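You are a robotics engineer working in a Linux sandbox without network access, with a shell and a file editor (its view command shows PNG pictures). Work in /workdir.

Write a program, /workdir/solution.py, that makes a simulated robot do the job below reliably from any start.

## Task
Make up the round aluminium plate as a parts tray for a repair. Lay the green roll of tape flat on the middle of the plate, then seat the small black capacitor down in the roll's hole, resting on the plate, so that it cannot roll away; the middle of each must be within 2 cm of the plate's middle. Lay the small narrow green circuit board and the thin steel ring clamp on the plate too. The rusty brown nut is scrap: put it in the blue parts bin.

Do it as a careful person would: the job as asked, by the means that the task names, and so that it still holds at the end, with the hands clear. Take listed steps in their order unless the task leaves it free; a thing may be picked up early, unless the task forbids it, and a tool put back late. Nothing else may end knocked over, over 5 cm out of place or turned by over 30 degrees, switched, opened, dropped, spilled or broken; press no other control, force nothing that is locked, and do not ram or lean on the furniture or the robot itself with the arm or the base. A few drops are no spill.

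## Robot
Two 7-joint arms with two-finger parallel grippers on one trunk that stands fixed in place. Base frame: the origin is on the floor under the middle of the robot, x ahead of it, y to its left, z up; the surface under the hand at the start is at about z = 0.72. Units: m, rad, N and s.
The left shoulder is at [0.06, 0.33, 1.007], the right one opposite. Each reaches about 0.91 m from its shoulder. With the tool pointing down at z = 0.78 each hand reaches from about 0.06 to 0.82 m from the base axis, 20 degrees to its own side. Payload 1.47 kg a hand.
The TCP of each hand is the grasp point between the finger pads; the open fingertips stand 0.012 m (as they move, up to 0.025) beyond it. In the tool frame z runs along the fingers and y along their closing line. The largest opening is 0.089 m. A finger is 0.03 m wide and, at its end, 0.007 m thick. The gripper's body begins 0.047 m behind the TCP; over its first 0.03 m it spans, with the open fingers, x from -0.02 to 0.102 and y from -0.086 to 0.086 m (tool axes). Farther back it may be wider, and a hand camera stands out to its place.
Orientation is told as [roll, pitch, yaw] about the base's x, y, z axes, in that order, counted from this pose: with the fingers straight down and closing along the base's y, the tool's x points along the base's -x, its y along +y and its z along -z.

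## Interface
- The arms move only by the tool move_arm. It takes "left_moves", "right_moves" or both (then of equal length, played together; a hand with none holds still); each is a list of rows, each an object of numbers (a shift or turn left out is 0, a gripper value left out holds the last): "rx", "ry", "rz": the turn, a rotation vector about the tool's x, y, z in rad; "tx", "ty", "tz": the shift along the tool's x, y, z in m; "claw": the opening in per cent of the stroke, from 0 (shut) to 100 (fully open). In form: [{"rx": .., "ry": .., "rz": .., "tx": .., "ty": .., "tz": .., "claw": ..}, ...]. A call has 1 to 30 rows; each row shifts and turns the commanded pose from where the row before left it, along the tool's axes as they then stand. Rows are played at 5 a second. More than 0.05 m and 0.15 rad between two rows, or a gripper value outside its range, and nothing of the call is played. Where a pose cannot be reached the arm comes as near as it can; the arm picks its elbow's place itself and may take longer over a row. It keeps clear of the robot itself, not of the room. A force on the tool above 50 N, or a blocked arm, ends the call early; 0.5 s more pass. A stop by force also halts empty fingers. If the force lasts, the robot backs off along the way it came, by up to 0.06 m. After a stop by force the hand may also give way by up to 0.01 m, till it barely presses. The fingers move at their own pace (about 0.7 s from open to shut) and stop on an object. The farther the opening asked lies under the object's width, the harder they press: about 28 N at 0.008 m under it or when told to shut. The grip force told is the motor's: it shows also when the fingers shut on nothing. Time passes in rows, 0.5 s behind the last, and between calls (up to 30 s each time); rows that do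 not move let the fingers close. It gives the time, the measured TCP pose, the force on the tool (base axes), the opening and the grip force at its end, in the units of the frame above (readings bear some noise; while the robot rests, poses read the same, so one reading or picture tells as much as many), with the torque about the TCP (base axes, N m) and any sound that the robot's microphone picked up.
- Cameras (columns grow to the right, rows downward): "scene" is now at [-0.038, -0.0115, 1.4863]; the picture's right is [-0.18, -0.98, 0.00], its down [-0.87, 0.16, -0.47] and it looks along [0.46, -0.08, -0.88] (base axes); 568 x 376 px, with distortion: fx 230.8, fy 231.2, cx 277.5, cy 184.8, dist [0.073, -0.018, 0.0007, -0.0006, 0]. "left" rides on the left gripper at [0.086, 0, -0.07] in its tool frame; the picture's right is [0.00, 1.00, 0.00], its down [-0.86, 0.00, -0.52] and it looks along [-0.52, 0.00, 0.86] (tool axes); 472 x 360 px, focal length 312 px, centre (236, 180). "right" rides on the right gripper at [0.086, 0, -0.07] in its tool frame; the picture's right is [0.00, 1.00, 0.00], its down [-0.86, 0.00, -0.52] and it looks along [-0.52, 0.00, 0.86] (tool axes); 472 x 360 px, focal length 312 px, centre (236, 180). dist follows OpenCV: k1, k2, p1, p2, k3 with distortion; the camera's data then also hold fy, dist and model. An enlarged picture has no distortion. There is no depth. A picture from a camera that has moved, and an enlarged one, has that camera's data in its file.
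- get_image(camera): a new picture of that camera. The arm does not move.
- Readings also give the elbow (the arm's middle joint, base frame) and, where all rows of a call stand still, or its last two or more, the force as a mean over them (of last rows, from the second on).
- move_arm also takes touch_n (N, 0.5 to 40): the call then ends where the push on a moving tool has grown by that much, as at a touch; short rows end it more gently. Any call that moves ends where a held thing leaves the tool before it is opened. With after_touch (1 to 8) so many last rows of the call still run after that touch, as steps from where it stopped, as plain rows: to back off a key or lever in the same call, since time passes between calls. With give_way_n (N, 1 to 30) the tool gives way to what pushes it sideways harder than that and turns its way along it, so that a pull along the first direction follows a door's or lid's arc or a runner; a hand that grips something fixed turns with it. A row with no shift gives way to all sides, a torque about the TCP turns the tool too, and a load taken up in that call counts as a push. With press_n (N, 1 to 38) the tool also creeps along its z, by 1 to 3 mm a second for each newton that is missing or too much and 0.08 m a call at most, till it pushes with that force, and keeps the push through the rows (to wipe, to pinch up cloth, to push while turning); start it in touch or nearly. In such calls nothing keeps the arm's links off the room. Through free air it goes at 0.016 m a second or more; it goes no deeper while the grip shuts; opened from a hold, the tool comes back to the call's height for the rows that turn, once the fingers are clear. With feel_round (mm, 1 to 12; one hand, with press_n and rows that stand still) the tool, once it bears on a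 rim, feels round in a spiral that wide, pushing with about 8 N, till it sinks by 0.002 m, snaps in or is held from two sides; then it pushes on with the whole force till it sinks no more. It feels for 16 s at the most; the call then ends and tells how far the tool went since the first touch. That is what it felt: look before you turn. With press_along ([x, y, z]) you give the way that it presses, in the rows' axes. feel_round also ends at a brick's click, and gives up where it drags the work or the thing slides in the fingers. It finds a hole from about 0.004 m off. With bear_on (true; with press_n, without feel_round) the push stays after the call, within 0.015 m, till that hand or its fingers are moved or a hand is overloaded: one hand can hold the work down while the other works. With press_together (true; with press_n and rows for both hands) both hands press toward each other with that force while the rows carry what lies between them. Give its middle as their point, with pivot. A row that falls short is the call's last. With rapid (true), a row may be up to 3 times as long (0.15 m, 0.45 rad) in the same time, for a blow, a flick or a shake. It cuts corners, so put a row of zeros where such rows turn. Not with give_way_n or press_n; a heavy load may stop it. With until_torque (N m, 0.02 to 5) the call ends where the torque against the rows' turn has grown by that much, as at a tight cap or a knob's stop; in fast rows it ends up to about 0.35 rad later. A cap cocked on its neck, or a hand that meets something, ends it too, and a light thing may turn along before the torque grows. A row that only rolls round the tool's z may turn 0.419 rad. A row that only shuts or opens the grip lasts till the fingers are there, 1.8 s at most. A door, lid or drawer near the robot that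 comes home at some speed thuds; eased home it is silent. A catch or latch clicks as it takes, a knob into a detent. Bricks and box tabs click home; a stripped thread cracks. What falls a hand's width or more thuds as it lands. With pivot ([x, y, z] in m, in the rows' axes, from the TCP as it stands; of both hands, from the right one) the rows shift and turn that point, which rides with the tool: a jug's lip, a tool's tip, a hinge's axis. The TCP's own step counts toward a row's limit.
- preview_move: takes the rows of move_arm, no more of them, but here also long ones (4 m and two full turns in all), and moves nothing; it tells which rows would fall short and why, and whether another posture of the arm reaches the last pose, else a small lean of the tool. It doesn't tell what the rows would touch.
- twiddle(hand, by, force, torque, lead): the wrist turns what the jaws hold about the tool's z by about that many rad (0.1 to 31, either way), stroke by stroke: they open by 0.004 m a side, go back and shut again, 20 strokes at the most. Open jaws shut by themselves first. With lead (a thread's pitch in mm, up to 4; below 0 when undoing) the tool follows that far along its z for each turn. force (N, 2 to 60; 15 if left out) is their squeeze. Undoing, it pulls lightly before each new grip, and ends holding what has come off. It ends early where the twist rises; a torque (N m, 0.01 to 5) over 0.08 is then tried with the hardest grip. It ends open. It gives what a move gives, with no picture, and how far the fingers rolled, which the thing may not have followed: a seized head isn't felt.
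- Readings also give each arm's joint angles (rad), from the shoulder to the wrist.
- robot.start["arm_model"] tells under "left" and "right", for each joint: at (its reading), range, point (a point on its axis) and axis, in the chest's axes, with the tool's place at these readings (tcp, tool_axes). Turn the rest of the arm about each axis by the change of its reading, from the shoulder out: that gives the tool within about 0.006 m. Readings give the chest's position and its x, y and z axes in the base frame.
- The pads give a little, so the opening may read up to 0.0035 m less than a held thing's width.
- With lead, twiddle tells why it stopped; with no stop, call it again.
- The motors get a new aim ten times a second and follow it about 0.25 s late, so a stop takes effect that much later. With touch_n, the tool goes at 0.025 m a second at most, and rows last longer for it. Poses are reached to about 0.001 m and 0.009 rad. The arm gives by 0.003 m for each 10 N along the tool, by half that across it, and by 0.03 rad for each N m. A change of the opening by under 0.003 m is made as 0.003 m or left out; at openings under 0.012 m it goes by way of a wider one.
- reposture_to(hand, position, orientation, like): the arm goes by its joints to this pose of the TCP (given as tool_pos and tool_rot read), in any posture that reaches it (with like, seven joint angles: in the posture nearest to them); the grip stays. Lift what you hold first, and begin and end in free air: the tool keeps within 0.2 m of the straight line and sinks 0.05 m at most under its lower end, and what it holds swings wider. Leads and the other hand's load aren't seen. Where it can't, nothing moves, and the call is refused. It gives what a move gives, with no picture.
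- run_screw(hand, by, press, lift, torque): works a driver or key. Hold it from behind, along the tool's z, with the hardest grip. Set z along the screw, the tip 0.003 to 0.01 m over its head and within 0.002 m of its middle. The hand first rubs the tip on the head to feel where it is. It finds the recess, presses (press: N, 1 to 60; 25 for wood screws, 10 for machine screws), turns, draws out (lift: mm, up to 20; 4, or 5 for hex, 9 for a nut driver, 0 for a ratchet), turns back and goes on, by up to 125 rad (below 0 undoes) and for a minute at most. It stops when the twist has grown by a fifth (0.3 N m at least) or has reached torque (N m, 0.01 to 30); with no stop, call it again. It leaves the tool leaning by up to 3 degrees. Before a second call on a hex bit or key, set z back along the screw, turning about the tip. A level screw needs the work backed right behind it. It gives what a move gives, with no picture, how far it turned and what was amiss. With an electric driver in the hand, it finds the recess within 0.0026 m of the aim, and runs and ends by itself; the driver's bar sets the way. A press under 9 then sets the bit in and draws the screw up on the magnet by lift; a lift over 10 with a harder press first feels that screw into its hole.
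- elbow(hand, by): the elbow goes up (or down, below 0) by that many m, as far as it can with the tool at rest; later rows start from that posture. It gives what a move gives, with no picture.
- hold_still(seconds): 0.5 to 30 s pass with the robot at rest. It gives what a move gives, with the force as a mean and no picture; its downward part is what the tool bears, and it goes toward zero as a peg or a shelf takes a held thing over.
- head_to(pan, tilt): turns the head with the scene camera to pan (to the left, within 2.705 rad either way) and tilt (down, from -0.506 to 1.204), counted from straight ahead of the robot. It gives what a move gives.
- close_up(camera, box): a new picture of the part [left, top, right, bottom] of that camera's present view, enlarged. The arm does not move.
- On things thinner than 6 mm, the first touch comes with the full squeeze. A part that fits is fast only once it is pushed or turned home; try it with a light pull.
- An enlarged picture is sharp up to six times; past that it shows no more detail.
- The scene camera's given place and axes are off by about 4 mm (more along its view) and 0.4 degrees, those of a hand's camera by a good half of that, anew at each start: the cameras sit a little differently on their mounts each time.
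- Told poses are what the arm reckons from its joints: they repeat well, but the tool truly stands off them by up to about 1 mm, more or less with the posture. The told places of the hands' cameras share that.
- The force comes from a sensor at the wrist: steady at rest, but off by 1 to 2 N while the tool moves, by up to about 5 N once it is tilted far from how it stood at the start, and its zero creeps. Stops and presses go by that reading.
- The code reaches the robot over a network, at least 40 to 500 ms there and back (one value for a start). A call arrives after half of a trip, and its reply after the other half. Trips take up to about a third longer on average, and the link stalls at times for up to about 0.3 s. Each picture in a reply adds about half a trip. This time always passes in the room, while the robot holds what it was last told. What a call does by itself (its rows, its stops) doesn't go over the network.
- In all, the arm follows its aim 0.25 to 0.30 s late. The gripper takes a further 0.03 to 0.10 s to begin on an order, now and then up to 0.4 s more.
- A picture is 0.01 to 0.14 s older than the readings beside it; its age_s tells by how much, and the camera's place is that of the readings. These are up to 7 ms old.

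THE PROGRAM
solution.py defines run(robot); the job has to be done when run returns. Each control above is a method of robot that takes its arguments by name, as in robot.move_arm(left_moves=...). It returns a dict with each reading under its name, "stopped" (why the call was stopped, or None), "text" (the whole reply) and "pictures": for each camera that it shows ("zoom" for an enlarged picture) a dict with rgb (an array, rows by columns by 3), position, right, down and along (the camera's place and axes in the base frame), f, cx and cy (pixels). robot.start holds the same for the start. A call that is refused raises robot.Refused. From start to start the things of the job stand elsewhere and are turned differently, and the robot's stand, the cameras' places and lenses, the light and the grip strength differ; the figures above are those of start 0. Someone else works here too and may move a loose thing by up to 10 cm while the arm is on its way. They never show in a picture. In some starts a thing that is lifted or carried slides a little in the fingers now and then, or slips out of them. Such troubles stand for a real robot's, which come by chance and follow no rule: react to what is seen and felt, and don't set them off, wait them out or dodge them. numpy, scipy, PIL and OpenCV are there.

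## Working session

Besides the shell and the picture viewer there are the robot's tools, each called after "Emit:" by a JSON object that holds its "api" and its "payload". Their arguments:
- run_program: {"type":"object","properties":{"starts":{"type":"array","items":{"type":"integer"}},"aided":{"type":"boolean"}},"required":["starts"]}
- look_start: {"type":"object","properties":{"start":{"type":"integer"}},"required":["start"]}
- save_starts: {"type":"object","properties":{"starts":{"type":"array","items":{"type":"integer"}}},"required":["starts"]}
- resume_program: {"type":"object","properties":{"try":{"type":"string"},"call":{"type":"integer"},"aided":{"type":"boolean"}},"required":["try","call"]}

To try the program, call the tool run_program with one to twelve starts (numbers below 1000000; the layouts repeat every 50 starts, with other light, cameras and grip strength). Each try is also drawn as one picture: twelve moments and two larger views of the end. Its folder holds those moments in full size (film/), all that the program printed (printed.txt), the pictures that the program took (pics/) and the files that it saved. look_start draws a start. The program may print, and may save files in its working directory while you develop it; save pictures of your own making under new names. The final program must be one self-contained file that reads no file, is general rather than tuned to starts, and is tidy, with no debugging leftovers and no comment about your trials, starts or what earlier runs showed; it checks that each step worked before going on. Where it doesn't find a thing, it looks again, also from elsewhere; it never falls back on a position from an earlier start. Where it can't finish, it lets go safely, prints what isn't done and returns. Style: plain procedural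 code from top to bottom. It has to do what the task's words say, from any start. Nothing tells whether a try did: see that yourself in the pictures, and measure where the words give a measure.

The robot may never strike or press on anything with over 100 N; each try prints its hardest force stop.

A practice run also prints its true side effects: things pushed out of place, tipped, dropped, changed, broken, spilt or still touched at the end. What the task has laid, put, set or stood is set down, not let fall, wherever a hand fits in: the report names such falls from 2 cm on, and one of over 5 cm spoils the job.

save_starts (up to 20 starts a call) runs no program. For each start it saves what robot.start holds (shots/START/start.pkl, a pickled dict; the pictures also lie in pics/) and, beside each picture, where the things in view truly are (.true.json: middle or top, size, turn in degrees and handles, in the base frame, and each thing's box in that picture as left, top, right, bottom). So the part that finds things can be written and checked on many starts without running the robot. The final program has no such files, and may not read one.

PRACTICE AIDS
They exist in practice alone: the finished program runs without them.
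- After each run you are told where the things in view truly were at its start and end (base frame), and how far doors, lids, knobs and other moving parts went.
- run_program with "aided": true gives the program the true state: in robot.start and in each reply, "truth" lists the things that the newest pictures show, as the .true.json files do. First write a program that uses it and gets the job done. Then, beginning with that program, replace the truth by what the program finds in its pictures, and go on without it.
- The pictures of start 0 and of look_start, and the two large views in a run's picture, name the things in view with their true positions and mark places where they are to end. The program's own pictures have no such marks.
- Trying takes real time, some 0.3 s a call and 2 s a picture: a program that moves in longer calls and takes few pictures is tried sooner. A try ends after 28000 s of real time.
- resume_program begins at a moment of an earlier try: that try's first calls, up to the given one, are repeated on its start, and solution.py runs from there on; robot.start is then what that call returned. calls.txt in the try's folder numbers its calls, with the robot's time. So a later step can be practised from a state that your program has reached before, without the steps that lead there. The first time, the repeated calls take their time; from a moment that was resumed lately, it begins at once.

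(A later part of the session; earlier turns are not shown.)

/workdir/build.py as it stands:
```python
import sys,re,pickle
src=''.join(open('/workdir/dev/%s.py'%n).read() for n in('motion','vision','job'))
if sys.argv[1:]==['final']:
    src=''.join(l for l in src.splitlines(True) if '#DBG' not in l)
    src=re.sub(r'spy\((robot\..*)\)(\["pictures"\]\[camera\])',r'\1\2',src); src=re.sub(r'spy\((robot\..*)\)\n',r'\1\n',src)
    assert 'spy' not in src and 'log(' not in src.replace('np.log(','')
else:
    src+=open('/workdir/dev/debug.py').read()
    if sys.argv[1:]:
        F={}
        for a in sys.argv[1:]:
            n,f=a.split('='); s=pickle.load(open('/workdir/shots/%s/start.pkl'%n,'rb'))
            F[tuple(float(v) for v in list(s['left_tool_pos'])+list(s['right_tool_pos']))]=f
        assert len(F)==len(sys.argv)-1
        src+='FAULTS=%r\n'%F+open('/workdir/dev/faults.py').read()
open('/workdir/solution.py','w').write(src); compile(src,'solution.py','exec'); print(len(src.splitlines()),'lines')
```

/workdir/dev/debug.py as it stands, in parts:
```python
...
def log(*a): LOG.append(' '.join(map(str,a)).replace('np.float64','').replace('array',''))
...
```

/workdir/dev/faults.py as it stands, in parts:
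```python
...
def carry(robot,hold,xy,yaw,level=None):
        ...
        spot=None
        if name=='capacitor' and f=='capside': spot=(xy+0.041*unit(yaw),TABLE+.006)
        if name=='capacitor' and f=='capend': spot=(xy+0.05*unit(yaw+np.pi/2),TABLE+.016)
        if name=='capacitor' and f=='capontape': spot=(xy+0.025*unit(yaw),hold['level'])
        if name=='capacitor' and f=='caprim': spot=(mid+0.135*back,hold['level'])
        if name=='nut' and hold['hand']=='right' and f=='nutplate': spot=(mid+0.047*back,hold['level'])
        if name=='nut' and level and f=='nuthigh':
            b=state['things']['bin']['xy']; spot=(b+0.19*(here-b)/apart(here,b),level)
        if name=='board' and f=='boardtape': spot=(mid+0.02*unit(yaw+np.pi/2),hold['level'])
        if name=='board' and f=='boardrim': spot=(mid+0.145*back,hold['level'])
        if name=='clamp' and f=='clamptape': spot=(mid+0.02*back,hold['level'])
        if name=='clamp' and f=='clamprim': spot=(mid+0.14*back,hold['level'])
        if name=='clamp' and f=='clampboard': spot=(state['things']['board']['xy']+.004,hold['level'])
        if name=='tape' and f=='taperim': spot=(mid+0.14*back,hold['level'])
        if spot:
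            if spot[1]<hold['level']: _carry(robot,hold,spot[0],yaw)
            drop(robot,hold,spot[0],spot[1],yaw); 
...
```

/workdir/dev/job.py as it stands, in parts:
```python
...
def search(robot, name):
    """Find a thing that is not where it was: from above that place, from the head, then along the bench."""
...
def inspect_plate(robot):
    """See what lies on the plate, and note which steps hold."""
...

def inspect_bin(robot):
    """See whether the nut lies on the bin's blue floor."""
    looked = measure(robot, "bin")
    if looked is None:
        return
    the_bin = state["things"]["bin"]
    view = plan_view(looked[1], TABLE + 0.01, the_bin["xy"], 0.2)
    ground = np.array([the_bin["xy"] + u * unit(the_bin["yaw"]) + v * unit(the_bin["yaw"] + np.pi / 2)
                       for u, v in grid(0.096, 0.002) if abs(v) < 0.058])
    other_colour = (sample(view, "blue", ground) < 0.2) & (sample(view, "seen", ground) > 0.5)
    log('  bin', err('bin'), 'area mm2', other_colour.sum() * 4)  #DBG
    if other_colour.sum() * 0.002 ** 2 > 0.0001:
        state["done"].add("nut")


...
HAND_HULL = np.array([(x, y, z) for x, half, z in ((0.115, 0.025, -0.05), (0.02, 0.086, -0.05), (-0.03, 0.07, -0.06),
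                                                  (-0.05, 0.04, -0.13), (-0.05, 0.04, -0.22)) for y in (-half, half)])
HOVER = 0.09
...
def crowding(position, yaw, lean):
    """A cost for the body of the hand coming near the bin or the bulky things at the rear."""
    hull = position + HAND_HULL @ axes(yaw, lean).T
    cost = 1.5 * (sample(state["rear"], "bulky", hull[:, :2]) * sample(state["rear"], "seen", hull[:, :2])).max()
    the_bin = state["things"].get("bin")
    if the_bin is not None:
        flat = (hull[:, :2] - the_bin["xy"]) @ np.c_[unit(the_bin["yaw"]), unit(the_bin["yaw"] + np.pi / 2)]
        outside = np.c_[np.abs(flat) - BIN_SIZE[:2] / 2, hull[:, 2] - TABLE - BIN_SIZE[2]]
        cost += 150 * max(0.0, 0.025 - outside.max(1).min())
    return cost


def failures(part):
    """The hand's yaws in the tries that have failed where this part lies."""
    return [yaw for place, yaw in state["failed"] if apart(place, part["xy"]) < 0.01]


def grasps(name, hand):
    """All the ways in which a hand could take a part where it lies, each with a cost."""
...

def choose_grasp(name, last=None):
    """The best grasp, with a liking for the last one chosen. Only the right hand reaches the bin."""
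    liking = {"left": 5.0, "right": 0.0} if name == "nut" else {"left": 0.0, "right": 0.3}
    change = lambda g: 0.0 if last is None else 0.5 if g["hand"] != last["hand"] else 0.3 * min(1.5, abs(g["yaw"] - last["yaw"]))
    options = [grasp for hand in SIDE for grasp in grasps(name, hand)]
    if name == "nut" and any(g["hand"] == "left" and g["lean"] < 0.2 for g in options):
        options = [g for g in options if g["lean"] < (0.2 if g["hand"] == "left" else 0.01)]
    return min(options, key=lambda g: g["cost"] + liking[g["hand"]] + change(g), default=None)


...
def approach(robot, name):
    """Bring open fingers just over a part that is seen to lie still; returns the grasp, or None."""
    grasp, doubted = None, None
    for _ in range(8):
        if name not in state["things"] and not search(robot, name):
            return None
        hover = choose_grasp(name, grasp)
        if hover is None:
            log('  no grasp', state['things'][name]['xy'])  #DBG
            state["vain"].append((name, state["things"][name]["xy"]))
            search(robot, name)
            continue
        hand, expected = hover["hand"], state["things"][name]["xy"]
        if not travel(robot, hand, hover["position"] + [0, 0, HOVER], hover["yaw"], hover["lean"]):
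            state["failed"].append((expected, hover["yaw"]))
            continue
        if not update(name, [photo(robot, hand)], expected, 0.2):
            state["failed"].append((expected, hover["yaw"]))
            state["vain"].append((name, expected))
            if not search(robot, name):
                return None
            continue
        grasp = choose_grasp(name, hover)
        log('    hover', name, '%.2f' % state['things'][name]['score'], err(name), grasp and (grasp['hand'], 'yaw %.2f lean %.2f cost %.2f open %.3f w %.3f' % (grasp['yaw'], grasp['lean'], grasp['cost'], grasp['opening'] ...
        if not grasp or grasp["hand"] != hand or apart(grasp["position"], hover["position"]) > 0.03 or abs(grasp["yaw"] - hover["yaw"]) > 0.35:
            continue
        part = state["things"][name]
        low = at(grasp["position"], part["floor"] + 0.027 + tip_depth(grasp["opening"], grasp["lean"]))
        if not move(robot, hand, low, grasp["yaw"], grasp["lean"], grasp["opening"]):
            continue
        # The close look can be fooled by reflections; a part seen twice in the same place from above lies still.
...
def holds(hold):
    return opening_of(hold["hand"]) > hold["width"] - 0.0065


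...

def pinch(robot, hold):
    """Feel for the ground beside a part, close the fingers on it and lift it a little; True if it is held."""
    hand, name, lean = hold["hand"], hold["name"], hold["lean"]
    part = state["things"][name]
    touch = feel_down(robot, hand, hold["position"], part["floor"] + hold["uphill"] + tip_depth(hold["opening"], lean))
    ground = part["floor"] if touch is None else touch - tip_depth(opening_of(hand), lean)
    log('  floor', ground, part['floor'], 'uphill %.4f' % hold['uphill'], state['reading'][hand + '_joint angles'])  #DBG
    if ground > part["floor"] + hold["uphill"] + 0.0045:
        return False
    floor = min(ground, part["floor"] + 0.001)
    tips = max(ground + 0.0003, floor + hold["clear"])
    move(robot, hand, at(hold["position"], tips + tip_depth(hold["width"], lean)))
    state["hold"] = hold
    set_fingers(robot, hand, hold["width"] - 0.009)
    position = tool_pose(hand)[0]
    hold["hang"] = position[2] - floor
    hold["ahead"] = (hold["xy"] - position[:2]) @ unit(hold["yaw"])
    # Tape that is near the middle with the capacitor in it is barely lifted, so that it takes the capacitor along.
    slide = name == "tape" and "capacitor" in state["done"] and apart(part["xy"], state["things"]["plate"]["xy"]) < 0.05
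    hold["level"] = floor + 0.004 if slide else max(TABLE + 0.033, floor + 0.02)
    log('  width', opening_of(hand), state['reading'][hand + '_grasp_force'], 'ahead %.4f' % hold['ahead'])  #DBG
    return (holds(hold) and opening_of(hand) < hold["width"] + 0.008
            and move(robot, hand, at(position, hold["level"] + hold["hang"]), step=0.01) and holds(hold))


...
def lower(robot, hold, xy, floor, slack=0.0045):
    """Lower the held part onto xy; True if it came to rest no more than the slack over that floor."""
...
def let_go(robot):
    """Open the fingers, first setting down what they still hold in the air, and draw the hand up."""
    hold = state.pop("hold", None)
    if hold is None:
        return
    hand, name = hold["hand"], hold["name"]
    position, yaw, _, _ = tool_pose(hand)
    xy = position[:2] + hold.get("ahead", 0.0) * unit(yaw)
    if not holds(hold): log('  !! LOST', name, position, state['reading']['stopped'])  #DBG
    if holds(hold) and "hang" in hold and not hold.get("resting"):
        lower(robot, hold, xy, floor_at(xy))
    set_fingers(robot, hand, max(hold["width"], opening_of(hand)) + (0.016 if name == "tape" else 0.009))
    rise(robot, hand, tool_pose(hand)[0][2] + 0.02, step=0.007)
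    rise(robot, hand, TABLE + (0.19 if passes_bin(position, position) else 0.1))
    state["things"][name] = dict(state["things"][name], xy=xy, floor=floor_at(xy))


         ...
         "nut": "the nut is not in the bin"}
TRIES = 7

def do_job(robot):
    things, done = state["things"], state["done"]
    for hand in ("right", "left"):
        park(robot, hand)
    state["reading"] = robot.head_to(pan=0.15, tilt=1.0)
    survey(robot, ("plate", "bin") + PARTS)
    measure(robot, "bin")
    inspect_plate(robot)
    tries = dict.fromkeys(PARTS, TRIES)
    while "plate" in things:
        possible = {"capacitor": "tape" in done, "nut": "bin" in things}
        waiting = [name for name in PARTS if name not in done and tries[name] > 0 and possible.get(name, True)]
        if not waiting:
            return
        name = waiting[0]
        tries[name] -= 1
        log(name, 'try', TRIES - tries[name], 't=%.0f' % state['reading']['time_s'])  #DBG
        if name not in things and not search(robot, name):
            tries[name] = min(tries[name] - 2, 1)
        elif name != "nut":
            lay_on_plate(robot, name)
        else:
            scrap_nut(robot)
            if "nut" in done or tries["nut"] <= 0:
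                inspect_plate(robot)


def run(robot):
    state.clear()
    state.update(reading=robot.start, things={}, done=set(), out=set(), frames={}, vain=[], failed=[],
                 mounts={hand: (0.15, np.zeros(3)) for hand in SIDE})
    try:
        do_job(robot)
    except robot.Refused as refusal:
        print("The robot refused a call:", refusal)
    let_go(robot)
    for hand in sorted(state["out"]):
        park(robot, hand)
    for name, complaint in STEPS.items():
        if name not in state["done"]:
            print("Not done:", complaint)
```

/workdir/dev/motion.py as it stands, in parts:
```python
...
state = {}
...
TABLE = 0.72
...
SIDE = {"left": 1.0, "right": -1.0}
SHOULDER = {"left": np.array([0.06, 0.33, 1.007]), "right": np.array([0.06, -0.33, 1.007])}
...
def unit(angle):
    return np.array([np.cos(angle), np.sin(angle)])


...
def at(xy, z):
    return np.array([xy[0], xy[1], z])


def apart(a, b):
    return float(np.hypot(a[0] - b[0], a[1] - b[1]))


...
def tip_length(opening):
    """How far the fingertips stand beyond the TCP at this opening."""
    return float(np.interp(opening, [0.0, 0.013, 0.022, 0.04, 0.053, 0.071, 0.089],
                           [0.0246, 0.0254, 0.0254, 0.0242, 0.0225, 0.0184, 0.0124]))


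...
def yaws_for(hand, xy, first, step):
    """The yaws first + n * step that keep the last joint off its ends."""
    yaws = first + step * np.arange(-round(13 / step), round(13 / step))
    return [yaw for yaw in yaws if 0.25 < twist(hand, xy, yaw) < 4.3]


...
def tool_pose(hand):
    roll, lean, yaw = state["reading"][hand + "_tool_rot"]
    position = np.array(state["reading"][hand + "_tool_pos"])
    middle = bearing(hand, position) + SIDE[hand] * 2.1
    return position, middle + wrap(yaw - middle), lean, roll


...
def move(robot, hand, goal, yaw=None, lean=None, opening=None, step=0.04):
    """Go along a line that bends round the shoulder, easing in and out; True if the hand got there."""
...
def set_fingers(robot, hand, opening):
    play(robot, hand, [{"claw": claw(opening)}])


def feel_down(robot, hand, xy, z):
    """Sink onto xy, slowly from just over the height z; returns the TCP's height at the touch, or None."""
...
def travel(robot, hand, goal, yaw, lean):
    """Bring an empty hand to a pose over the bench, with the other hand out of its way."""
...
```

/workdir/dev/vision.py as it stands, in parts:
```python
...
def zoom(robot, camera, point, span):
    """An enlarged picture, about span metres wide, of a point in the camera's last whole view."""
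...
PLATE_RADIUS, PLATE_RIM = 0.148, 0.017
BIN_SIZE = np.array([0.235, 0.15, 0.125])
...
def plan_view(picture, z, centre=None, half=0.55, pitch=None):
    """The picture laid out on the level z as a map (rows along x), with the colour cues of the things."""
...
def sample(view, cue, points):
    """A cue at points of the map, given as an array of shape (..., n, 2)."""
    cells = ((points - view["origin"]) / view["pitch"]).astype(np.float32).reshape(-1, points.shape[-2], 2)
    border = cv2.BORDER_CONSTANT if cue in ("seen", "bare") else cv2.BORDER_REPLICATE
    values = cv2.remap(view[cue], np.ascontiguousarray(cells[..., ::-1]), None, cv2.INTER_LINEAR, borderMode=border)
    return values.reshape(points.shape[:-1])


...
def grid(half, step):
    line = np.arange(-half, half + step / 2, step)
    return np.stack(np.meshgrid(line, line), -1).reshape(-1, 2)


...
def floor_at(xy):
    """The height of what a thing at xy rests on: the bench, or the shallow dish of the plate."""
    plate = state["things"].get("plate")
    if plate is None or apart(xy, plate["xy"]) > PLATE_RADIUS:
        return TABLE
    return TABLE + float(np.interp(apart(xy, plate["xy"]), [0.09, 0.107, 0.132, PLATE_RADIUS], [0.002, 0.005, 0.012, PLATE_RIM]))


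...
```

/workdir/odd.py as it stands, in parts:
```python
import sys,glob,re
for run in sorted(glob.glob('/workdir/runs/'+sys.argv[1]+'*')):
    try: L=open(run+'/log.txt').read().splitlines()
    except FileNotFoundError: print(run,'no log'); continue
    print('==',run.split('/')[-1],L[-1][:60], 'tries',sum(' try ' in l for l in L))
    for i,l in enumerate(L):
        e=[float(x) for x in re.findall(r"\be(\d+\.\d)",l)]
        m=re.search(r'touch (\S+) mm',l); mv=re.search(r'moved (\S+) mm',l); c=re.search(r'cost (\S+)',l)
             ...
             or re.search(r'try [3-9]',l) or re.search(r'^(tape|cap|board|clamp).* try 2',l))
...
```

View /workdir/v/f.png

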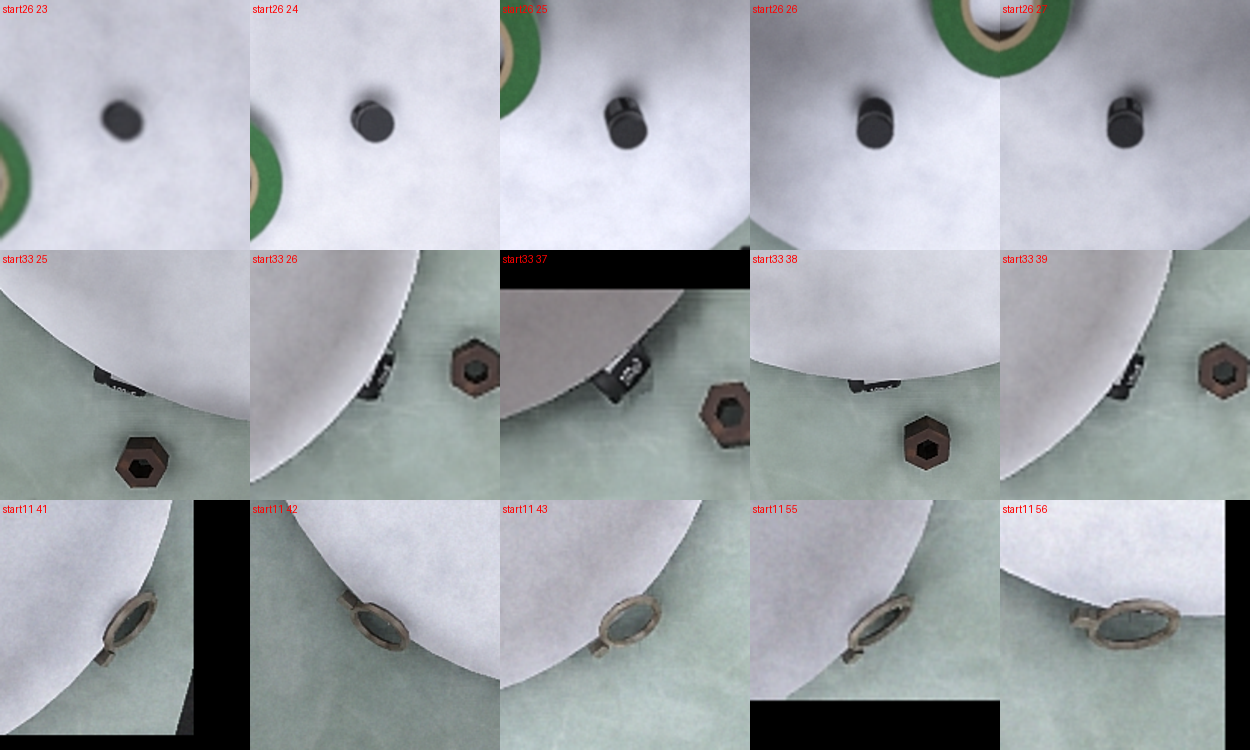

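```bash
cd /workdir && python3 - <<'E'
p='/workdir/dev/job.py'; s=open(p).read()
def rep(a,b):
    global s
    assert s.count(a)==1,(s.count(a),a); s=s.replace(a,b)
rep('''def choose_grasp(name, last=None):''','''def choose_grasp(name, last, loyalty):''')
rep('''g["cost"] + liking[g["hand"]] + change(g), default=None)''','''g["cost"] + liking[g["hand"]] + loyalty * change(g), default=None)''')
rep('''    for _ in range(8):
        if name not in state["things"] and not search(robot, name):
            return None
        hover = choose_grasp(name, grasp)''','''    # A part may seem to lie differently from each side, so the later looks keep to the side they are on.
    for loyalty in (1, 1, 1, 4, 4, 4, 4, 4):
        if name not in state["things"] and not search(robot, name):
            return None
        hover = choose_grasp(name, grasp, loyalty)''')
rep('grasp = choose_grasp(name, hover)','grasp = choose_grasp(name, hover, loyalty)')
rep('''def pinch(robot, hold):''','''def shift_plate(robot, name):
    """Push the plate a little way off a part that was dropped by its rim, and may lie under it or lean on it."""
    middle = state["things"]["plate"]["xy"]
    dropped = state["dropped"].pop(name, middle)
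    if not 0.11 < apart(dropped, middle) < 0.25:
        return False
    view = plan_view(zoom(robot, "scene", at(dropped, TABLE), 0.5), TABLE, dropped, 0.2)
    side = np.arctan2(dropped[1] - middle[1], dropped[0] - middle[0])
    turn = max((side - 0.5, side + 0.5), key=lambda a: sample(view, "bare", middle + 0.175 * unit(a) + grid(0.025, 0.005)).mean())
    spot = middle + (PLATE_RADIUS + 0.018) * unit(turn)
    hand = min(SIDE, key=lambda h: apart(spot, SHOULDER[h]))
    yaw = min(yaws_for(hand, spot, turn + np.pi / 2, np.pi), key=lambda a: crowding(at(spot, TABLE + 0.03), a, 0.0))
    log('  !! shift plate', name, hand, spot, yaw)  #DBG
    if travel(robot, hand, at(spot, TABLE + 0.085), yaw, 0.0):
        set_fingers(robot, hand, 0.0)
        if feel_down(robot, hand, spot, TABLE + 0.012 + tip_length(0.0)) is None:
            for inward in (0.038, 0.03):
                move(robot, hand, at(spot - inward * unit(turn), tool_pose(hand)[0][2]), step=0.005)
    inspect_plate(robot)
    return True


def pinch(robot, hold):''')
rep('''    if not holds(hold): log('  !! LOST', name, position, state['reading']['stopped'])  #DBG
    if holds(hold) and "hang" in hold and not hold.get("resting"):
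        lower(robot, hold, xy, floor_at(xy))
''','''    if not holds(hold):
        log('  !! LOST', name, position, state['reading']['stopped'])  #DBG
        state["dropped"][name] = xy
    elif "hang" in hold and not hold.get("resting"):
        lower(robot, hold, xy, floor_at(xy))
''')
rep('''        if name not in things and not search(robot, name):
            tries[name] = min(tries[name] - 2, 1)
''','''        found = name in things or search(robot, name)
        if (not found or len(failures(things[name])) > 2) and shift_plate(robot, name):
            continue
        if not found:
            tries[name] = min(tries[name] - 2, 1)
''')
rep('TRIES = 7','TRIES = 9')
rep('frames={}, vain=[], failed=[],','frames={}, vain=[], failed=[], dropped={},')
open(p,'w').write(s)
E
cat >> dev/faults.py <<'E'
E
for r in 11 26 33; do echo "== $r"; grep -n "hold_still" runs/023_start$r/calls.txt | tr '\n' ';'; done
python3 build.py 11=rand26 26=rand31 33=rand32
```

```text
== 11
30:30 64.0 s hold_still;75:75 127.4 s hold_still;113:113 190.0 s hold_still;131:131 220.1 s hold_still;270:270 431.6 s hold_still;== 26
30:30 70.4 s hold_still;66:66 133.8 s hold_still;205:205 438.2 s hold_still;223:223 472.6 s hold_still;294:294 595.3 s hold_still;== 33
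30:30 57.0 s hold_still;66:66 105.8 s hold_still;261:261 361.9 s hold_still;279:279 392.8 s hold_still;299:299 427.3 s hold_still;1216 lines
```

Emit:
{"api": "run_program", "payload": {"starts": [11,26,33], "aided": true}}

```text
start 11: the program ran to its end; ended at 536 s after 321 calls; force stops 0; side effects: green circuit board was let fall 3 cm into its place; picture: runs/024_start11/film.png
truly, at the start (base frame, m): insulating tape middle [0.438, 0.379, 0.729], turned 49.0 degrees; aluminium plate middle [0.432, 0.03, 0.729], turned -91.0 degrees; small black capacitor middle [0.298, 0.374, 0.728], turned 151.0 degrees; green circuit board middle [0.791, 0.037, 0.723], turned -6.0 degrees; steel neck clamp middle [0.653, 0.24, 0.722], turned 131.0 degrees; rusty nut middle [0.539, 0.326, 0.726], turned 159.0 degrees; salvage bin middle [0.466, -0.233, 0.782], turned -87.0 degrees; television front frame middle [0.717, 0.549, 0.884], turned -71.0 degrees; purple toothbrush middle [0.727, 0.325, 0.728], turned 24.0 degrees
truly, at the end (base frame, m): insulating tape middle [0.401, 0.013, 0.731], turned 48.0 degrees; aluminium plate middle [0.402, 0.012, 0.729], turned -91.0 degrees; small black capacitor middle [0.402, 0.012, 0.73], turned -162.0 degrees; green circuit board middle [0.461, -0.03, 0.727], turned -16.0 degrees; steel neck clamp middle [0.465, 0.044, 0.724], turned 172.0 degrees; rusty nut middle [0.43, -0.234, 0.73], turned -177.0 degrees; salvage bin middle [0.466, -0.233, 0.783], turned -87.0 degrees
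truly, parts that move: television volume down key slides from 0 (shut) to 2 (open) mm: -0 at the start, -0 to -0 on the way, -0 at the end; pliers handle turns from 0 (shut) to 32 (open) degrees: 0.1 at the start, 0.1 to 0.1 on the way, 0.1 at the end; television channel up key slides from 0 (shut) to 2 (open) mm: -0 at the start, -0 to -0 on the way, -0 at the end; television channel down key slides from 0 (shut) to 2 (open) mm: -0 at the start, -0 to -0 on the way, -0 at the end; television volume up key slides from 0 (shut) to 2 (open) mm: -0 at the start, -0 to -0 on the way, -0 at the end

start 26: the program ran to its end; ended at 490 s after 263 calls; force stops 0; side effects: green circuit board was let fall 3 cm into its place; picture: runs/024_start26/film.png
truly, at the start (base frame, m): insulating tape middle [0.391, 0.284, 0.729], turned -102.0 degrees; aluminium plate middle [0.41, 0.03, 0.729], turned -90.0 degrees; small black capacitor middle [0.427, 0.439, 0.728], turned -50.0 degrees; green circuit board middle [0.75, 0.07, 0.723], turned 51.0 degrees; steel neck clamp middle [0.51, 0.304, 0.722], turned 81.0 degrees; rusty nut middle [0.424, 0.503, 0.726], turned -2.0 degrees; salvage bin middle [0.418, -0.279, 0.782], turned -154.0 degrees
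truly, at the end (base frame, m): insulating tape middle [0.408, 0.024, 0.731], turned -104.0 degrees; aluminium plate middle [0.409, 0.03, 0.729], turned -91.0 degrees; small black capacitor middle [0.408, 0.024, 0.73], turned 103.0 degrees; green circuit board middle [0.475, 0.084, 0.729], turned 12.0 degrees; steel neck clamp middle [0.39, 0.09, 0.724], turned 105.0 degrees; rusty nut middle [0.433, -0.313, 0.73], turned 176.0 degrees; salvage bin middle [0.418, -0.279, 0.783], turned -154.0 degrees
truly, parts that move: pliers handle turns from 0 (shut) to 32 (open) degrees: 0.1 at the start, 0.1 to 0.1 on the way, 0.1 at the end

start 33: the program ran to its end; ended at 299 s after 179 calls; force stops 0; side effects: green circuit board was let fall 3 cm into its place; picture: runs/024_start33/film.png
truly, at the start (base frame, m): insulating tape middle [0.546, 0.311, 0.729], turned -102.0 degrees; aluminium plate middle [0.46, 0.03, 0.729], turned -90.0 degrees; small black capacitor middle [0.472, 0.454, 0.728], turned 12.0 degrees; green circuit board middle [0.808, 0.056, 0.723], turned -98.0 degrees; steel neck clamp middle [0.748, 0.197, 0.722], turned -51.0 degrees; rusty nut middle [0.497, 0.214, 0.726], turned 162.0 degrees; salvage bin middle [0.517, -0.304, 0.782], turned -162.0 degrees
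truly, at the end (base frame, m): insulating tape middle [0.46, 0.028, 0.731], turned -101.0 degrees; aluminium plate middle [0.46, 0.03, 0.729], turned -90.0 degrees; small black capacitor middle [0.455, 0.027, 0.73], turned -79.0 degrees; green circuit board middle [0.497, -0.034, 0.725], turned -168.0 degrees; steel neck clamp middle [0.479, 0.089, 0.724], turned -56.0 degrees; rusty nut middle [0.527, -0.339, 0.73], turned 48.0 degrees; salvage bin middle [0.517, -0.304, 0.783], turned -162.0 degrees
truly, parts that move: pliers handle turns from 0 (shut) to 32 (open) degrees: 0.1 at the start, 0.1 to 0.1 on the way, 0.1 at the end; television power key slides from 0 (shut) to 2 (open) mm: -0 at the start, -0 to -0 on the way, -0 at the end
```

```bash
cd /workdir && python3 odd.py 024_ | grep -v "again" | cut -c1-170; grep -h -A8 "shift plate" runs/024_*/log.txt | cut -c1-170
```

```text
== 024_start11 END ['board', 'capacitor', 'clamp', 'nut', 'tape'] t=536 {'l tries 14
   !! LOST tape [0.4324 0.0704 0.7754] None
   tape try 2 t=71
   !! LOST capacitor [0.3945 0.1216 0.785 ] None
   capacitor try 2 t=124
   hover board 0.99 e1.5 ('left', 'yaw 2.78 lean 0.40 cost 3.09 open 0.039 w 0.020')
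   !! LOST board [ 0.4937 -0.0177  0.7832] None
   !! LOST clamp [0.5099 0.1543 0.7778] None
   clamp try 2 t=224
   search clamp
   clamp try 3 t=271
   search clamp
   !! shift plate clamp left [0.57661537 0.10904816] 2.073020265787104
   clamp try 4 t=329
   !! LOST nut [0.3607 0.1099 0.7804] None
   nut try 3 t=417
   MOVE right [0.361 0.106 0.901] -1.06 0.0 got [0.3608 0.1059 0.891 ] -1.05 0.004 stopped in row 4 (right hand): the held thing left the tool; the commanded pose is now 
   !! LOST nut [0.3608 0.1059 0.891 ] stopped in row 4 (right hand): the held thing left the tool; the commanded pose is now the measured one
   nut try 4 t=443
   MOVE right [ 0.431 -0.235  0.896] -3.09 -0.0 got [ 0.3891 -0.1133  0.895 ] -1.77 0.005 stopped in row 14 (right hand): the held thing left the tool; the commanded pose
   !! LOST nut [ 0.3891 -0.1133  0.895 ] stopped in row 14 (right hand): the held thing left the tool; the commanded pose is now the measured one
   nut try 5 t=479
== 024_start26 END ['board', 'capacitor', 'clamp', 'nut', 'tape'] t=489 {'l tries 13
   !! LOST tape [0.4023 0.1183 0.7765] None
   tape try 2 t=75
   !! LOST capacitor [0.4072 0.061  0.784 ] None
   capacitor try 2 t=138
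   !! LOST board [0.4791 0.0894 0.7823] None
   !! LOST clamp [0.4428 0.1843 0.7779] None
   clamp try 2 t=244
   !! pull clear clamp r 0.161 -> 0.220
   !! pick failed 0.0 None
   clamp try 3 t=278
   !! pull clear clamp r 0.162 -> 0.220
   !! pick failed 0.0 None
   clamp try 4 t=308
   hover clamp 0.43 e4.9 ('left', 'yaw 1.31 lean 0.00 cost 1.46 open 0.051 w 0.031')
   MOVE left [0.406 0.224 0.78 ] 1.02 0.0 got [0.4184 0.4381 0.7792] 1.01 0.002 stopped in row 3 (left hand): the held thing left the tool; the commanded pose is now the 
   !! LOST nut [0.4184 0.4381 0.7792] stopped in row 3 (left hand): the held thing left the tool; the commanded pose is now the measured one
   nut try 3 t=398
   hover nut 0.88 e260.6 ('right', 'yaw -0.06 lean 0.00 cost 0.11 open 0.035 w 0.021')
   !! LOST nut [0.3454 0.0878 0.7801] None
   nut try 4 t=435
   lower nut touch 2.6 mm 0.0208
== 024_start33 END ['board', 'capacitor', 'clamp', 'nut', 'tape'] t=299 {'l tries 8
   !! LOST tape [0.4692 0.0664 0.7776] None
   tape try 2 t=63
   !! LOST capacitor [0.4628 0.1807 0.7855] None
   capacitor try 2 t=115
   hover capacitor 0.51 e4.7 ('left', 'yaw 2.91 lean 0.00 cost 0.32 open 0.036 w 0.022')
   hover board 1.00 e1.4 ('left', 'yaw 3.67 lean 0.80 cost 4.33 open 0.062 w 0.020')
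   !! LOST board [ 0.4881 -0.0376  0.7847] None
   !! LOST clamp [0.4801 0.0869 0.7796] None
   !! LOST nut [0.4355 0.1108 0.7798] None
  !! shift plate clamp left [0.57661537 0.10904816] 2.073020265787104
    (truth: tape moved [0.43, 0.03, 0.731] -> [0.401, 0.013, 0.731] tilt 0)
    (truth: plate moved [0.432, 0.03, 0.729] -> [0.402, 0.012, 0.729] tilt 0)
    (truth: capacitor moved [0.432, 0.03, 0.73] -> [0.402, 0.012, 0.73] tilt 53)
    (truth: board moved [0.491, -0.014, 0.727] -> [0.461, -0.03, 0.727] tilt 4)
    (truth: clamp moved [0.525, 0.147, 0.733] -> [0.521, 0.145, 0.722] tilt 0)
  measure plate e1.7
    hole black 0.68
  plate e1.7 {'tape': (0.98, 0.001, 'e1.3'), 'board': (0.94, 0.074, 'e2.6'), 'clamp': (0.78, 0.176, 'e1.6')} ['board', 'capacitor', 'tape']
```

```bash
cd /workdir && python3 - <<'E'
p='/workdir/dev/job.py'; s=open(p).read()
def rep(a,b):
    global s
    assert s.count(a)==1,(s.count(a),a); s=s.replace(a,b)
rep('for y in (-half, half)])','for y in (-half, 0, half)])')
rep('''    """A cost for the body of the hand coming near the bin or the bulky things at the rear."""''','''    """A cost for the body of the hand coming near the bulky things at the rear or the bin; infinite if it meets the bin."""''')
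rep('''        outside = np.c_[np.abs(flat) - BIN_SIZE[:2] / 2, hull[:, 2] - TABLE - BIN_SIZE[2]]
        cost += 150 * max(0.0, 0.025 - outside.max(1).min())
''','''        gap = np.c_[np.abs(flat) - BIN_SIZE[:2] / 2, hull[:, 2] - TABLE - BIN_SIZE[2]].max(1).min()
        cost += 150 * max(0.0, 0.025 - gap) if gap > 0.008 else np.inf
''')
rep('''    options = [grasp for hand in SIDE for grasp in grasps(name, hand)]''','''    options = [grasp for hand in SIDE for grasp in grasps(name, hand) if grasp["cost"] < np.inf]''')
rep('''            state["vain"].append((name, state["things"][name]["xy"]))
            search(robot, name)
            continue
''','''            state["vain"].append((name, state["things"][name]["xy"]))
            search(robot, name)
            return None
''')
rep('''        inspect_bin(robot)


# ----''','''        inspect_bin(robot)
        if "nut" not in state["done"]:
            search(robot, "nut")


# ----''')
open(p,'w').write(s)
p='/workdir/dev/faults.py'; s=open(p).read()
rep('''        if name=='board' and f=='boardtape':''','''        if name=='nut' and level and f.startswith('nutwall'):
            B=state['things']['bin']; P=np.c_[unit(B['yaw']),unit(B['yaw']+np.pi/2)]; gap=float(f[7:])/1000
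            pts=[p for p in np.linspace(here,B['xy'],300) if (np.abs((p-B['xy'])@P)-BIN_SIZE[:2]/2).max()>gap]
            spot=(pts[-1],level)
        if name=='board' and f=='boardtape':''')
open(p,'w').write(s)
E
python3 build.py 3=nutwall3 7=nutwall15 12=nutwall30 15=nutwall45 20=nutwall60 25=nutwall8
```

```text
1222 lines
```

Emit:
{"api": "run_program", "payload": {"starts": [3,7,12,15,20,25], "aided": true}}

```text
start 3: the program ran to its end; ended at 313 s after 153 calls; force stops 0; side effects: none; picture: runs/025_start3/film.png
truly, at the start (base frame, m): insulating tape middle [0.451, 0.237, 0.729], turned 92.0 degrees; aluminium plate middle [0.48, -0.064, 0.729], turned 86.0 degrees; small black capacitor middle [0.298, 0.159, 0.728], turned 27.0 degrees; green circuit board middle [0.766, 0.049, 0.723], turned -69.0 degrees; steel neck clamp middle [0.569, 0.22, 0.722], turned -103.0 degrees; rusty nut middle [0.423, 0.373, 0.726], turned 88.0 degrees; salvage bin middle [0.43, -0.398, 0.782], turned -165.0 degrees
truly, at the end (base frame, m): insulating tape middle [0.479, -0.062, 0.731], turned 92.0 degrees; aluminium plate middle [0.48, -0.064, 0.729], turned 86.0 degrees; small black capacitor middle [0.483, -0.061, 0.73], turned 29.0 degrees; green circuit board middle [0.536, -0.023, 0.725], turned -53.0 degrees; steel neck clamp middle [0.414, -0.079, 0.724], turned -132.0 degrees; rusty nut middle [0.438, -0.43, 0.73], turned 45.0 degrees; salvage bin middle [0.43, -0.398, 0.783], turned -165.0 degrees
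truly, parts that move: pliers handle turns from 0 (shut) to 32 (open) degrees: 0.1 at the start, 0.1 to 0.1 on the way, 0.1 at the end

start 7: the program ran to its end; ended at 288 s after 163 calls; force stops 0; side effects: rusty nut was dropped, not set down; rusty nut was let fall 14 cm into its place; picture: runs/025_start7/film.png
truly, at the start (base frame, m): insulating tape middle [0.316, 0.352, 0.729], turned 33.0 degrees; aluminium plate middle [0.46, 0.03, 0.729], turned -90.0 degrees; small black capacitor middle [0.594, 0.35, 0.728], turned -67.0 degrees; green circuit board middle [0.691, 0.234, 0.723], turned 28.0 degrees; steel neck clamp middle [0.443, 0.336, 0.722], turned 141.0 degrees; rusty nut middle [0.404, 0.456, 0.726], turned 178.0 degrees; salvage bin middle [0.558, -0.28, 0.782], turned 92.0 degrees
truly, at the end (base frame, m): insulating tape middle [0.46, 0.03, 0.731], turned 34.0 degrees; aluminium plate middle [0.46, 0.03, 0.729], turned -90.0 degrees; small black capacitor middle [0.459, 0.031, 0.73], turned -64.0 degrees; green circuit board middle [0.428, 0.093, 0.725], turned 28.0 degrees; steel neck clamp middle [0.526, 0.005, 0.724], turned -171.0 degrees; rusty nut middle [0.558, -0.19, 0.73], turned 1.0 degrees; salvage bin middle [0.558, -0.28, 0.782], turned 92.0 degrees
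truly, parts that move: pliers handle turns from 0 (shut) to 32 (open) degrees: 0.1 at the start, 0.1 to 0.1 on the way, 0.1 at the end
Not done: the nut is not in the bin

start 12: the program ran to its end; ended at 249 s after 148 calls; force stops 0; side effects: rusty nut was dropped, not set down; rusty nut was let fall 15 cm into its place; picture: runs/025_start12/film.png
truly, at the start (base frame, m): insulating tape middle [0.334, 0.237, 0.729], turned -125.0 degrees; aluminium plate middle [0.41, -0.02, 0.729], turned -90.0 degrees; small black capacitor middle [0.585, 0.018, 0.728], turned 86.0 degrees; green circuit board middle [0.741, 0.11, 0.723], turned -145.0 degrees; steel neck clamp middle [0.464, 0.217, 0.722], turned 129.0 degrees; rusty nut middle [0.493, 0.283, 0.726], turned 31.0 degrees; salvage bin middle [0.323, -0.364, 0.782], turned -77.0 degrees
truly, at the end (base frame, m): insulating tape middle [0.409, -0.019, 0.731], turned -125.0 degrees; aluminium plate middle [0.41, -0.02, 0.729], turned -90.0 degrees; small black capacitor middle [0.408, -0.022, 0.73], turned 83.0 degrees; green circuit board middle [0.435, -0.087, 0.725], turned -161.0 degrees; steel neck clamp middle [0.404, 0.044, 0.724], turned 130.0 degrees; rusty nut middle [0.312, -0.261, 0.726], turned -152.0 degrees; salvage bin middle [0.323, -0.364, 0.782], turned -77.0 degrees
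truly, parts that move: pliers handle turns from 0 (shut) to 32 (open) degrees: 0.1 at the start, 0.1 to 0.1 on the way, 0.1 at the end
Not done: the nut is not in the bin

start 15: the program ran to its end; ended at 641 s after 415 calls; force stops 2, the hardest at 66 N; side effects: rusty nut was dropped, not set down; rusty nut was let fall 14 cm into its place; picture: runs/025_start15/film.png
truly, at the start (base frame, m): insulating tape middle [0.252, 0.257, 0.729], turned 122.0 degrees; aluminium plate middle [0.41, -0.02, 0.729], turned -90.0 degrees; small black capacitor middle [0.327, 0.286, 0.728], turned 179.0 degrees; green circuit board middle [0.693, 0.036, 0.723], turned -136.0 degrees; steel neck clamp middle [0.471, 0.23, 0.722], turned -115.0 degrees; rusty nut middle [0.446, 0.323, 0.726], turned -51.0 degrees; salvage bin middle [0.329, -0.34, 0.782], turned -6.0 degrees
truly, at the end (base frame, m): insulating tape middle [0.41, -0.022, 0.731], turned 126.0 degrees; aluminium plate middle [0.41, -0.02, 0.729], turned -90.0 degrees; small black capacitor middle [0.414, -0.021, 0.73], turned -107.0 degrees; green circuit board middle [0.363, 0.029, 0.725], turned -136.0 degrees; steel neck clamp middle [0.465, 0.025, 0.724], turned -110.0 degrees; rusty nut middle [0.332, -0.171, 0.73], turned -102.0 degrees; salvage bin middle [0.327, -0.308, 0.783], turned 18.0 degrees
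truly, parts that move: pliers handle turns from 0 (shut) to 32 (open) degrees: 0.1 at the start, 0.1 to 0.1 on the way, 0.1 at the end; television channel up key slides from 0 (shut) to 2 (open) mm: -0 at the start, -0 to -0 on the way, -0 at the end; television channel down key slides from 0 (shut) to 2 (open) mm: -0 at the start, -0 to -0 on the way, -0 at the end; television volume up key slides from 0 (shut) to 2 (open) mm: -0 at the start, -0 to -0 on the way, -0 at the end; television volume down key slides from 0 (shut) to 2 (open) mm: -0 at the start, -0 to -0 on the way, -0 at the end; television menu key slides from 0 (shut) to 2 (open) mm: -0 at the start, -0 to -0 on the way, -0 at the end; television power key slides from 0 (shut) to 2 (open) mm: -0 at the start, -0 to -0 on the way, -0 at the end
Not done: the nut is not in the bin

start 20: the program ran to its end; ended at 278 s after 162 calls; force stops 0; side effects: none; picture: runs/025_start20/film.png
truly, at the start (base frame, m): insulating tape middle [0.364, 0.275, 0.729], turned -25.0 degrees; aluminium plate middle [0.418, -0.05, 0.729], turned -179.0 degrees; small black capacitor middle [0.231, 0.206, 0.728], turned -124.0 degrees; green circuit board middle [0.752, 0.017, 0.723], turned -44.0 degrees; steel neck clamp middle [0.512, 0.294, 0.722], turned -14.0 degrees; rusty nut middle [0.256, 0.141, 0.726], turned -85.0 degrees; salvage bin middle [0.471, -0.4, 0.782], turned 119.0 degrees
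truly, at the end (base frame, m): insulating tape middle [0.418, -0.052, 0.731], turned -32.0 degrees; aluminium plate middle [0.418, -0.05, 0.729], turned -179.0 degrees; small black capacitor middle [0.42, -0.051, 0.73], turned -124.0 degrees; green circuit board middle [0.466, 0.001, 0.725], turned -44.0 degrees; steel neck clamp middle [0.348, -0.066, 0.724], turned -13.0 degrees; rusty nut middle [0.442, -0.415, 0.73], turned 27.0 degrees; salvage bin middle [0.471, -0.4, 0.783], turned 119.0 degrees
truly, parts that move: pliers handle turns from 0 (shut) to 32 (open) degrees: 0.1 at the start, 0.1 to 0.1 on the way, 0.1 at the end

start 25: the program ran to its end; ended at 307 s after 182 calls; force stops 0; side effects: none; picture: runs/025_start25/film.png
truly, at the start (base frame, m): insulating tape middle [0.329, 0.456, 0.729], turned -140.0 degrees; aluminium plate middle [0.448, 0.034, 0.729], turned -97.0 degrees; small black capacitor middle [0.554, 0.259, 0.728], turned -128.0 degrees; green circuit board middle [0.787, 0.155, 0.723], turned -142.0 degrees; steel neck clamp middle [0.58, 0.443, 0.722], turned 47.0 degrees; rusty nut middle [0.717, 0.223, 0.726], turned -37.0 degrees; salvage bin middle [0.555, -0.258, 0.782], turned -97.0 degrees
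truly, at the end (base frame, m): insulating tape middle [0.447, 0.035, 0.731], turned -140.0 degrees; aluminium plate middle [0.448, 0.034, 0.729], turned -97.0 degrees; small black capacitor middle [0.45, 0.037, 0.73], turned -130.0 degrees; green circuit board middle [0.464, -0.008, 0.725], turned -130.0 degrees; steel neck clamp middle [0.505, 0.064, 0.724], turned 47.0 degrees; rusty nut middle [0.522, -0.255, 0.73], turned 174.0 degrees; salvage bin middle [0.555, -0.258, 0.783], turned -97.0 degrees
truly, parts that move: pliers handle turns from 0 (shut) to 32 (open) degrees: 0.1 at the start, 0.1 to 0.1 on the way, 0.1 at the end
```

```bash
cd /workdir && for r in runs/025_*; do echo == $r; grep -A22 "## dropped" $r/log.txt | grep -v "hole black\|measure\|again\|floor\|width" | cut -c1-150; done
```

```text
== runs/025_start12
  ## dropped nut [ 0.32330594 -0.25428866]
  !! LOST nut [ 0.323  -0.2538  0.8966] None
    (truth: nut moved [0.411, 0.175, 0.726] -> [0.312, -0.261, 0.726] tilt 0)
  bin e1.4 area mm2 0
  search nut
nut try 3 t=223
  no grasp [ 0.31217377 -0.25997912]
  search nut
nut try 4 t=225
  no grasp [ 0.31216387 -0.26025584]
  search nut
nut try 5 t=227
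  no grasp [ 0.31217292 -0.26044333]
  search nut
nut try 6 t=229
  no grasp [ 0.31231504 -0.26027262]
  search nut
nut try 7 t=231
  no grasp [ 0.31227124 -0.26026197]
  search nut
nut try 8 t=232
  no grasp [ 0.31215648 -0.26030134]
== runs/025_start15
  ## dropped nut [ 0.3253225 -0.1764189]
  !! LOST nut [ 0.3249 -0.1763  0.8963] None
    (truth: nut moved [0.411, 0.175, 0.726] -> [0.333, -0.183, 0.73] tilt 90)
  bin e0.1 area mm2 0
  search nut
   reposture right [0.948, -0.585, -0.918, 1.791, -0.459, 1.723, -2.098]
     -> [-0.37, -0.267, -0.019, 1.822, -0.007, 1.59, -2.536] None
survey {'nut': (([ 0.324, -0.181]), 0.67, 'e9.2')}
nut try 3 t=232
  search nut
  no grasp [ 0.33365447 -0.18506387]
  search nut
survey {'nut': (([0.182, 0.513]), 0.45, 'e712.4')}
nut try 4 t=255
  search nut
survey {'nut': (([ 0.324, -0.181]), 0.67, 'e9.2')}
  search nut
  no grasp [ 0.33362538 -0.18483168]
  search nut
nut try 5 t=293
  no grasp [ 0.33375393 -0.18479746]
  search nut
== runs/025_start20
  ## dropped nut [ 0.42006409 -0.27325894]
  !! LOST nut [ 0.4203 -0.2728  0.8971] None
    (truth: nut moved [0.256, 0.141, 0.726] -> [0.399, -0.237, 0.726] tilt 180)
  bin e2.1 area mm2 0
  search nut
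nut try 2 t=227
    hover nut 0.90 e0.8 ('right', 'yaw -0.06 lean 0.00 cost 0.03 open 0.035 w 0.021')
    (truth: nut moved [0.399, -0.237, 0.726] -> [0.441, -0.416, 0.875] tilt 180)
    bin held 0.37 [ 3.  -0.6] 0.0
  lower nut touch 0.0 mm 0.0207
  bin e1.5 area mm2 300
  plate e0.9 {'tape': (0.98, 0.002, 'e0.8'), 'board': (1.0, 0.07, 'e0.5'), 'clamp': (0.72, 0.069, 'e1.0')} ['board', 'capacitor', 'clamp', 'nut', 'tap
   reposture right [1.398, -1.002, -0.89, 1.742, -0.817, 2.014, -1.756]
     -> [-0.377, -0.269, -0.016, 1.822, -0.005, 1.588, -2.538] None
END ['board', 'capacitor', 'clamp', 'nut', 'tape'] t=278 {'left': (0.73, ([3., 1., 2.])), 'right': (0.58, ([0. , 0.6, 0.8]))}
== runs/025_start25
  ## dropped nut [ 0.48194612 -0.1655056 ]
  !! LOST nut [ 0.4816 -0.1658  0.8966] None
    (truth: board moved [0.478, -0.031, 0.725] -> [0.465, -0.01, 0.725] tilt 0)
    (truth: nut moved [0.405, 0.227, 0.726] -> [0.489, -0.009, 0.732] tilt 21)
  bin e1.8 area mm2 0
  search nut
nut try 3 t=227
    hover nut 0.76 e1.2 ('right', 'yaw -0.15 lean 0.00 cost 0.53 open 0.035 w 0.021')
  !! pick failed 0.0349 stopped in row 8 (right hand): the force on the tool changed by as much as was asked; the commanded pose now lies on the row's
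nut try 4 t=237
    hover nut 0.88 e1.1 ('right', 'yaw -1.32 lean 0.00 cost 0.70 open 0.035 w 0.021')
  !! pull clear nut r 0.059 -> 0.075
    touch 0.3
    pulled None [ 0.5003 -0.022   0.7588] [ 0.5004362 -0.021882   0.7577   ] [-0.9, 0.5, 3.2]
  !! pick failed 0.0 None
nut try 5 t=256
    (truth: nut moved [0.489, -0.009, 0.732] -> [0.501, -0.021, 0.728] tilt 0)
    hover nut 0.90 e0.7 ('right', 'yaw -0.27 lean 0.00 cost 0.39 open 0.035 w 0.021')
== runs/025_start3
  ## dropped nut [ 0.40989942 -0.27614838]
  !! LOST nut [ 0.4081 -0.2753  0.8959] None
    (truth: nut moved [0.481, 0.13, 0.726] -> [0.378, -0.23, 0.726] tilt 0)
  bin e2.3 area mm2 0
  search nut
nut try 3 t=258
    hover nut 0.72 e1.1 ('right', 'yaw -1.38 lean 0.00 cost 0.59 open 0.035 w 0.021')
    (truth: nut moved [0.378, -0.23, 0.726] -> [0.437, -0.43, 0.875] tilt 0)
    bin held 0.39 [ 1.4 -0.1] 0.0
  lower nut touch 0.1 mm 0.0207
  bin e1.7 area mm2 280
  plate e2.4 {'tape': (0.99, 0.001, 'e1.7'), 'board': (0.99, 0.069, 'e2.0'), 'clamp': (0.76, 0.07, 'e2.0')} ['board', 'capacitor', 'clamp', 'nut', 'ta
   reposture right [1.089, -0.721, -0.937, 1.794, -0.576, 1.778, -1.995]
     -> [-0.372, -0.269, -0.019, 1.824, -0.005, 1.588, -2.539] None
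END ['board', 'capacitor', 'clamp', 'nut', 'tape'] t=313 {'left': (0.62, ([0. , 0. , 2.8])), 'right': (0.58, ([ 1.4,  0.8, -4.2]))}
== runs/025_start7
  ## dropped nut [ 0.55851812 -0.18862646]
  !! LOST nut [ 0.5574 -0.1888  0.8986] None
    (truth: nut moved [0.414, 0.227, 0.73] -> [0.558, -0.19, 0.73] tilt 90)
  bin e0.8 area mm2 0
  search nut
nut try 4 t=266
  no grasp [ 0.55877104 -0.18961253]
  search nut
nut try 5 t=268
  no grasp [ 0.55838945 -0.18977152]
  search nut
nut try 6 t=270
  no grasp [ 0.55850976 -0.1896044 ]
  search nut
nut try 7 t=273
  no grasp [ 0.55859302 -0.1896465 ]
  search nut
nut try 8 t=275
  no grasp [ 0.55880931 -0.18978806]
  search nut
nut try 9 t=277
  no grasp [ 0.55842249 -0.18973067]
```

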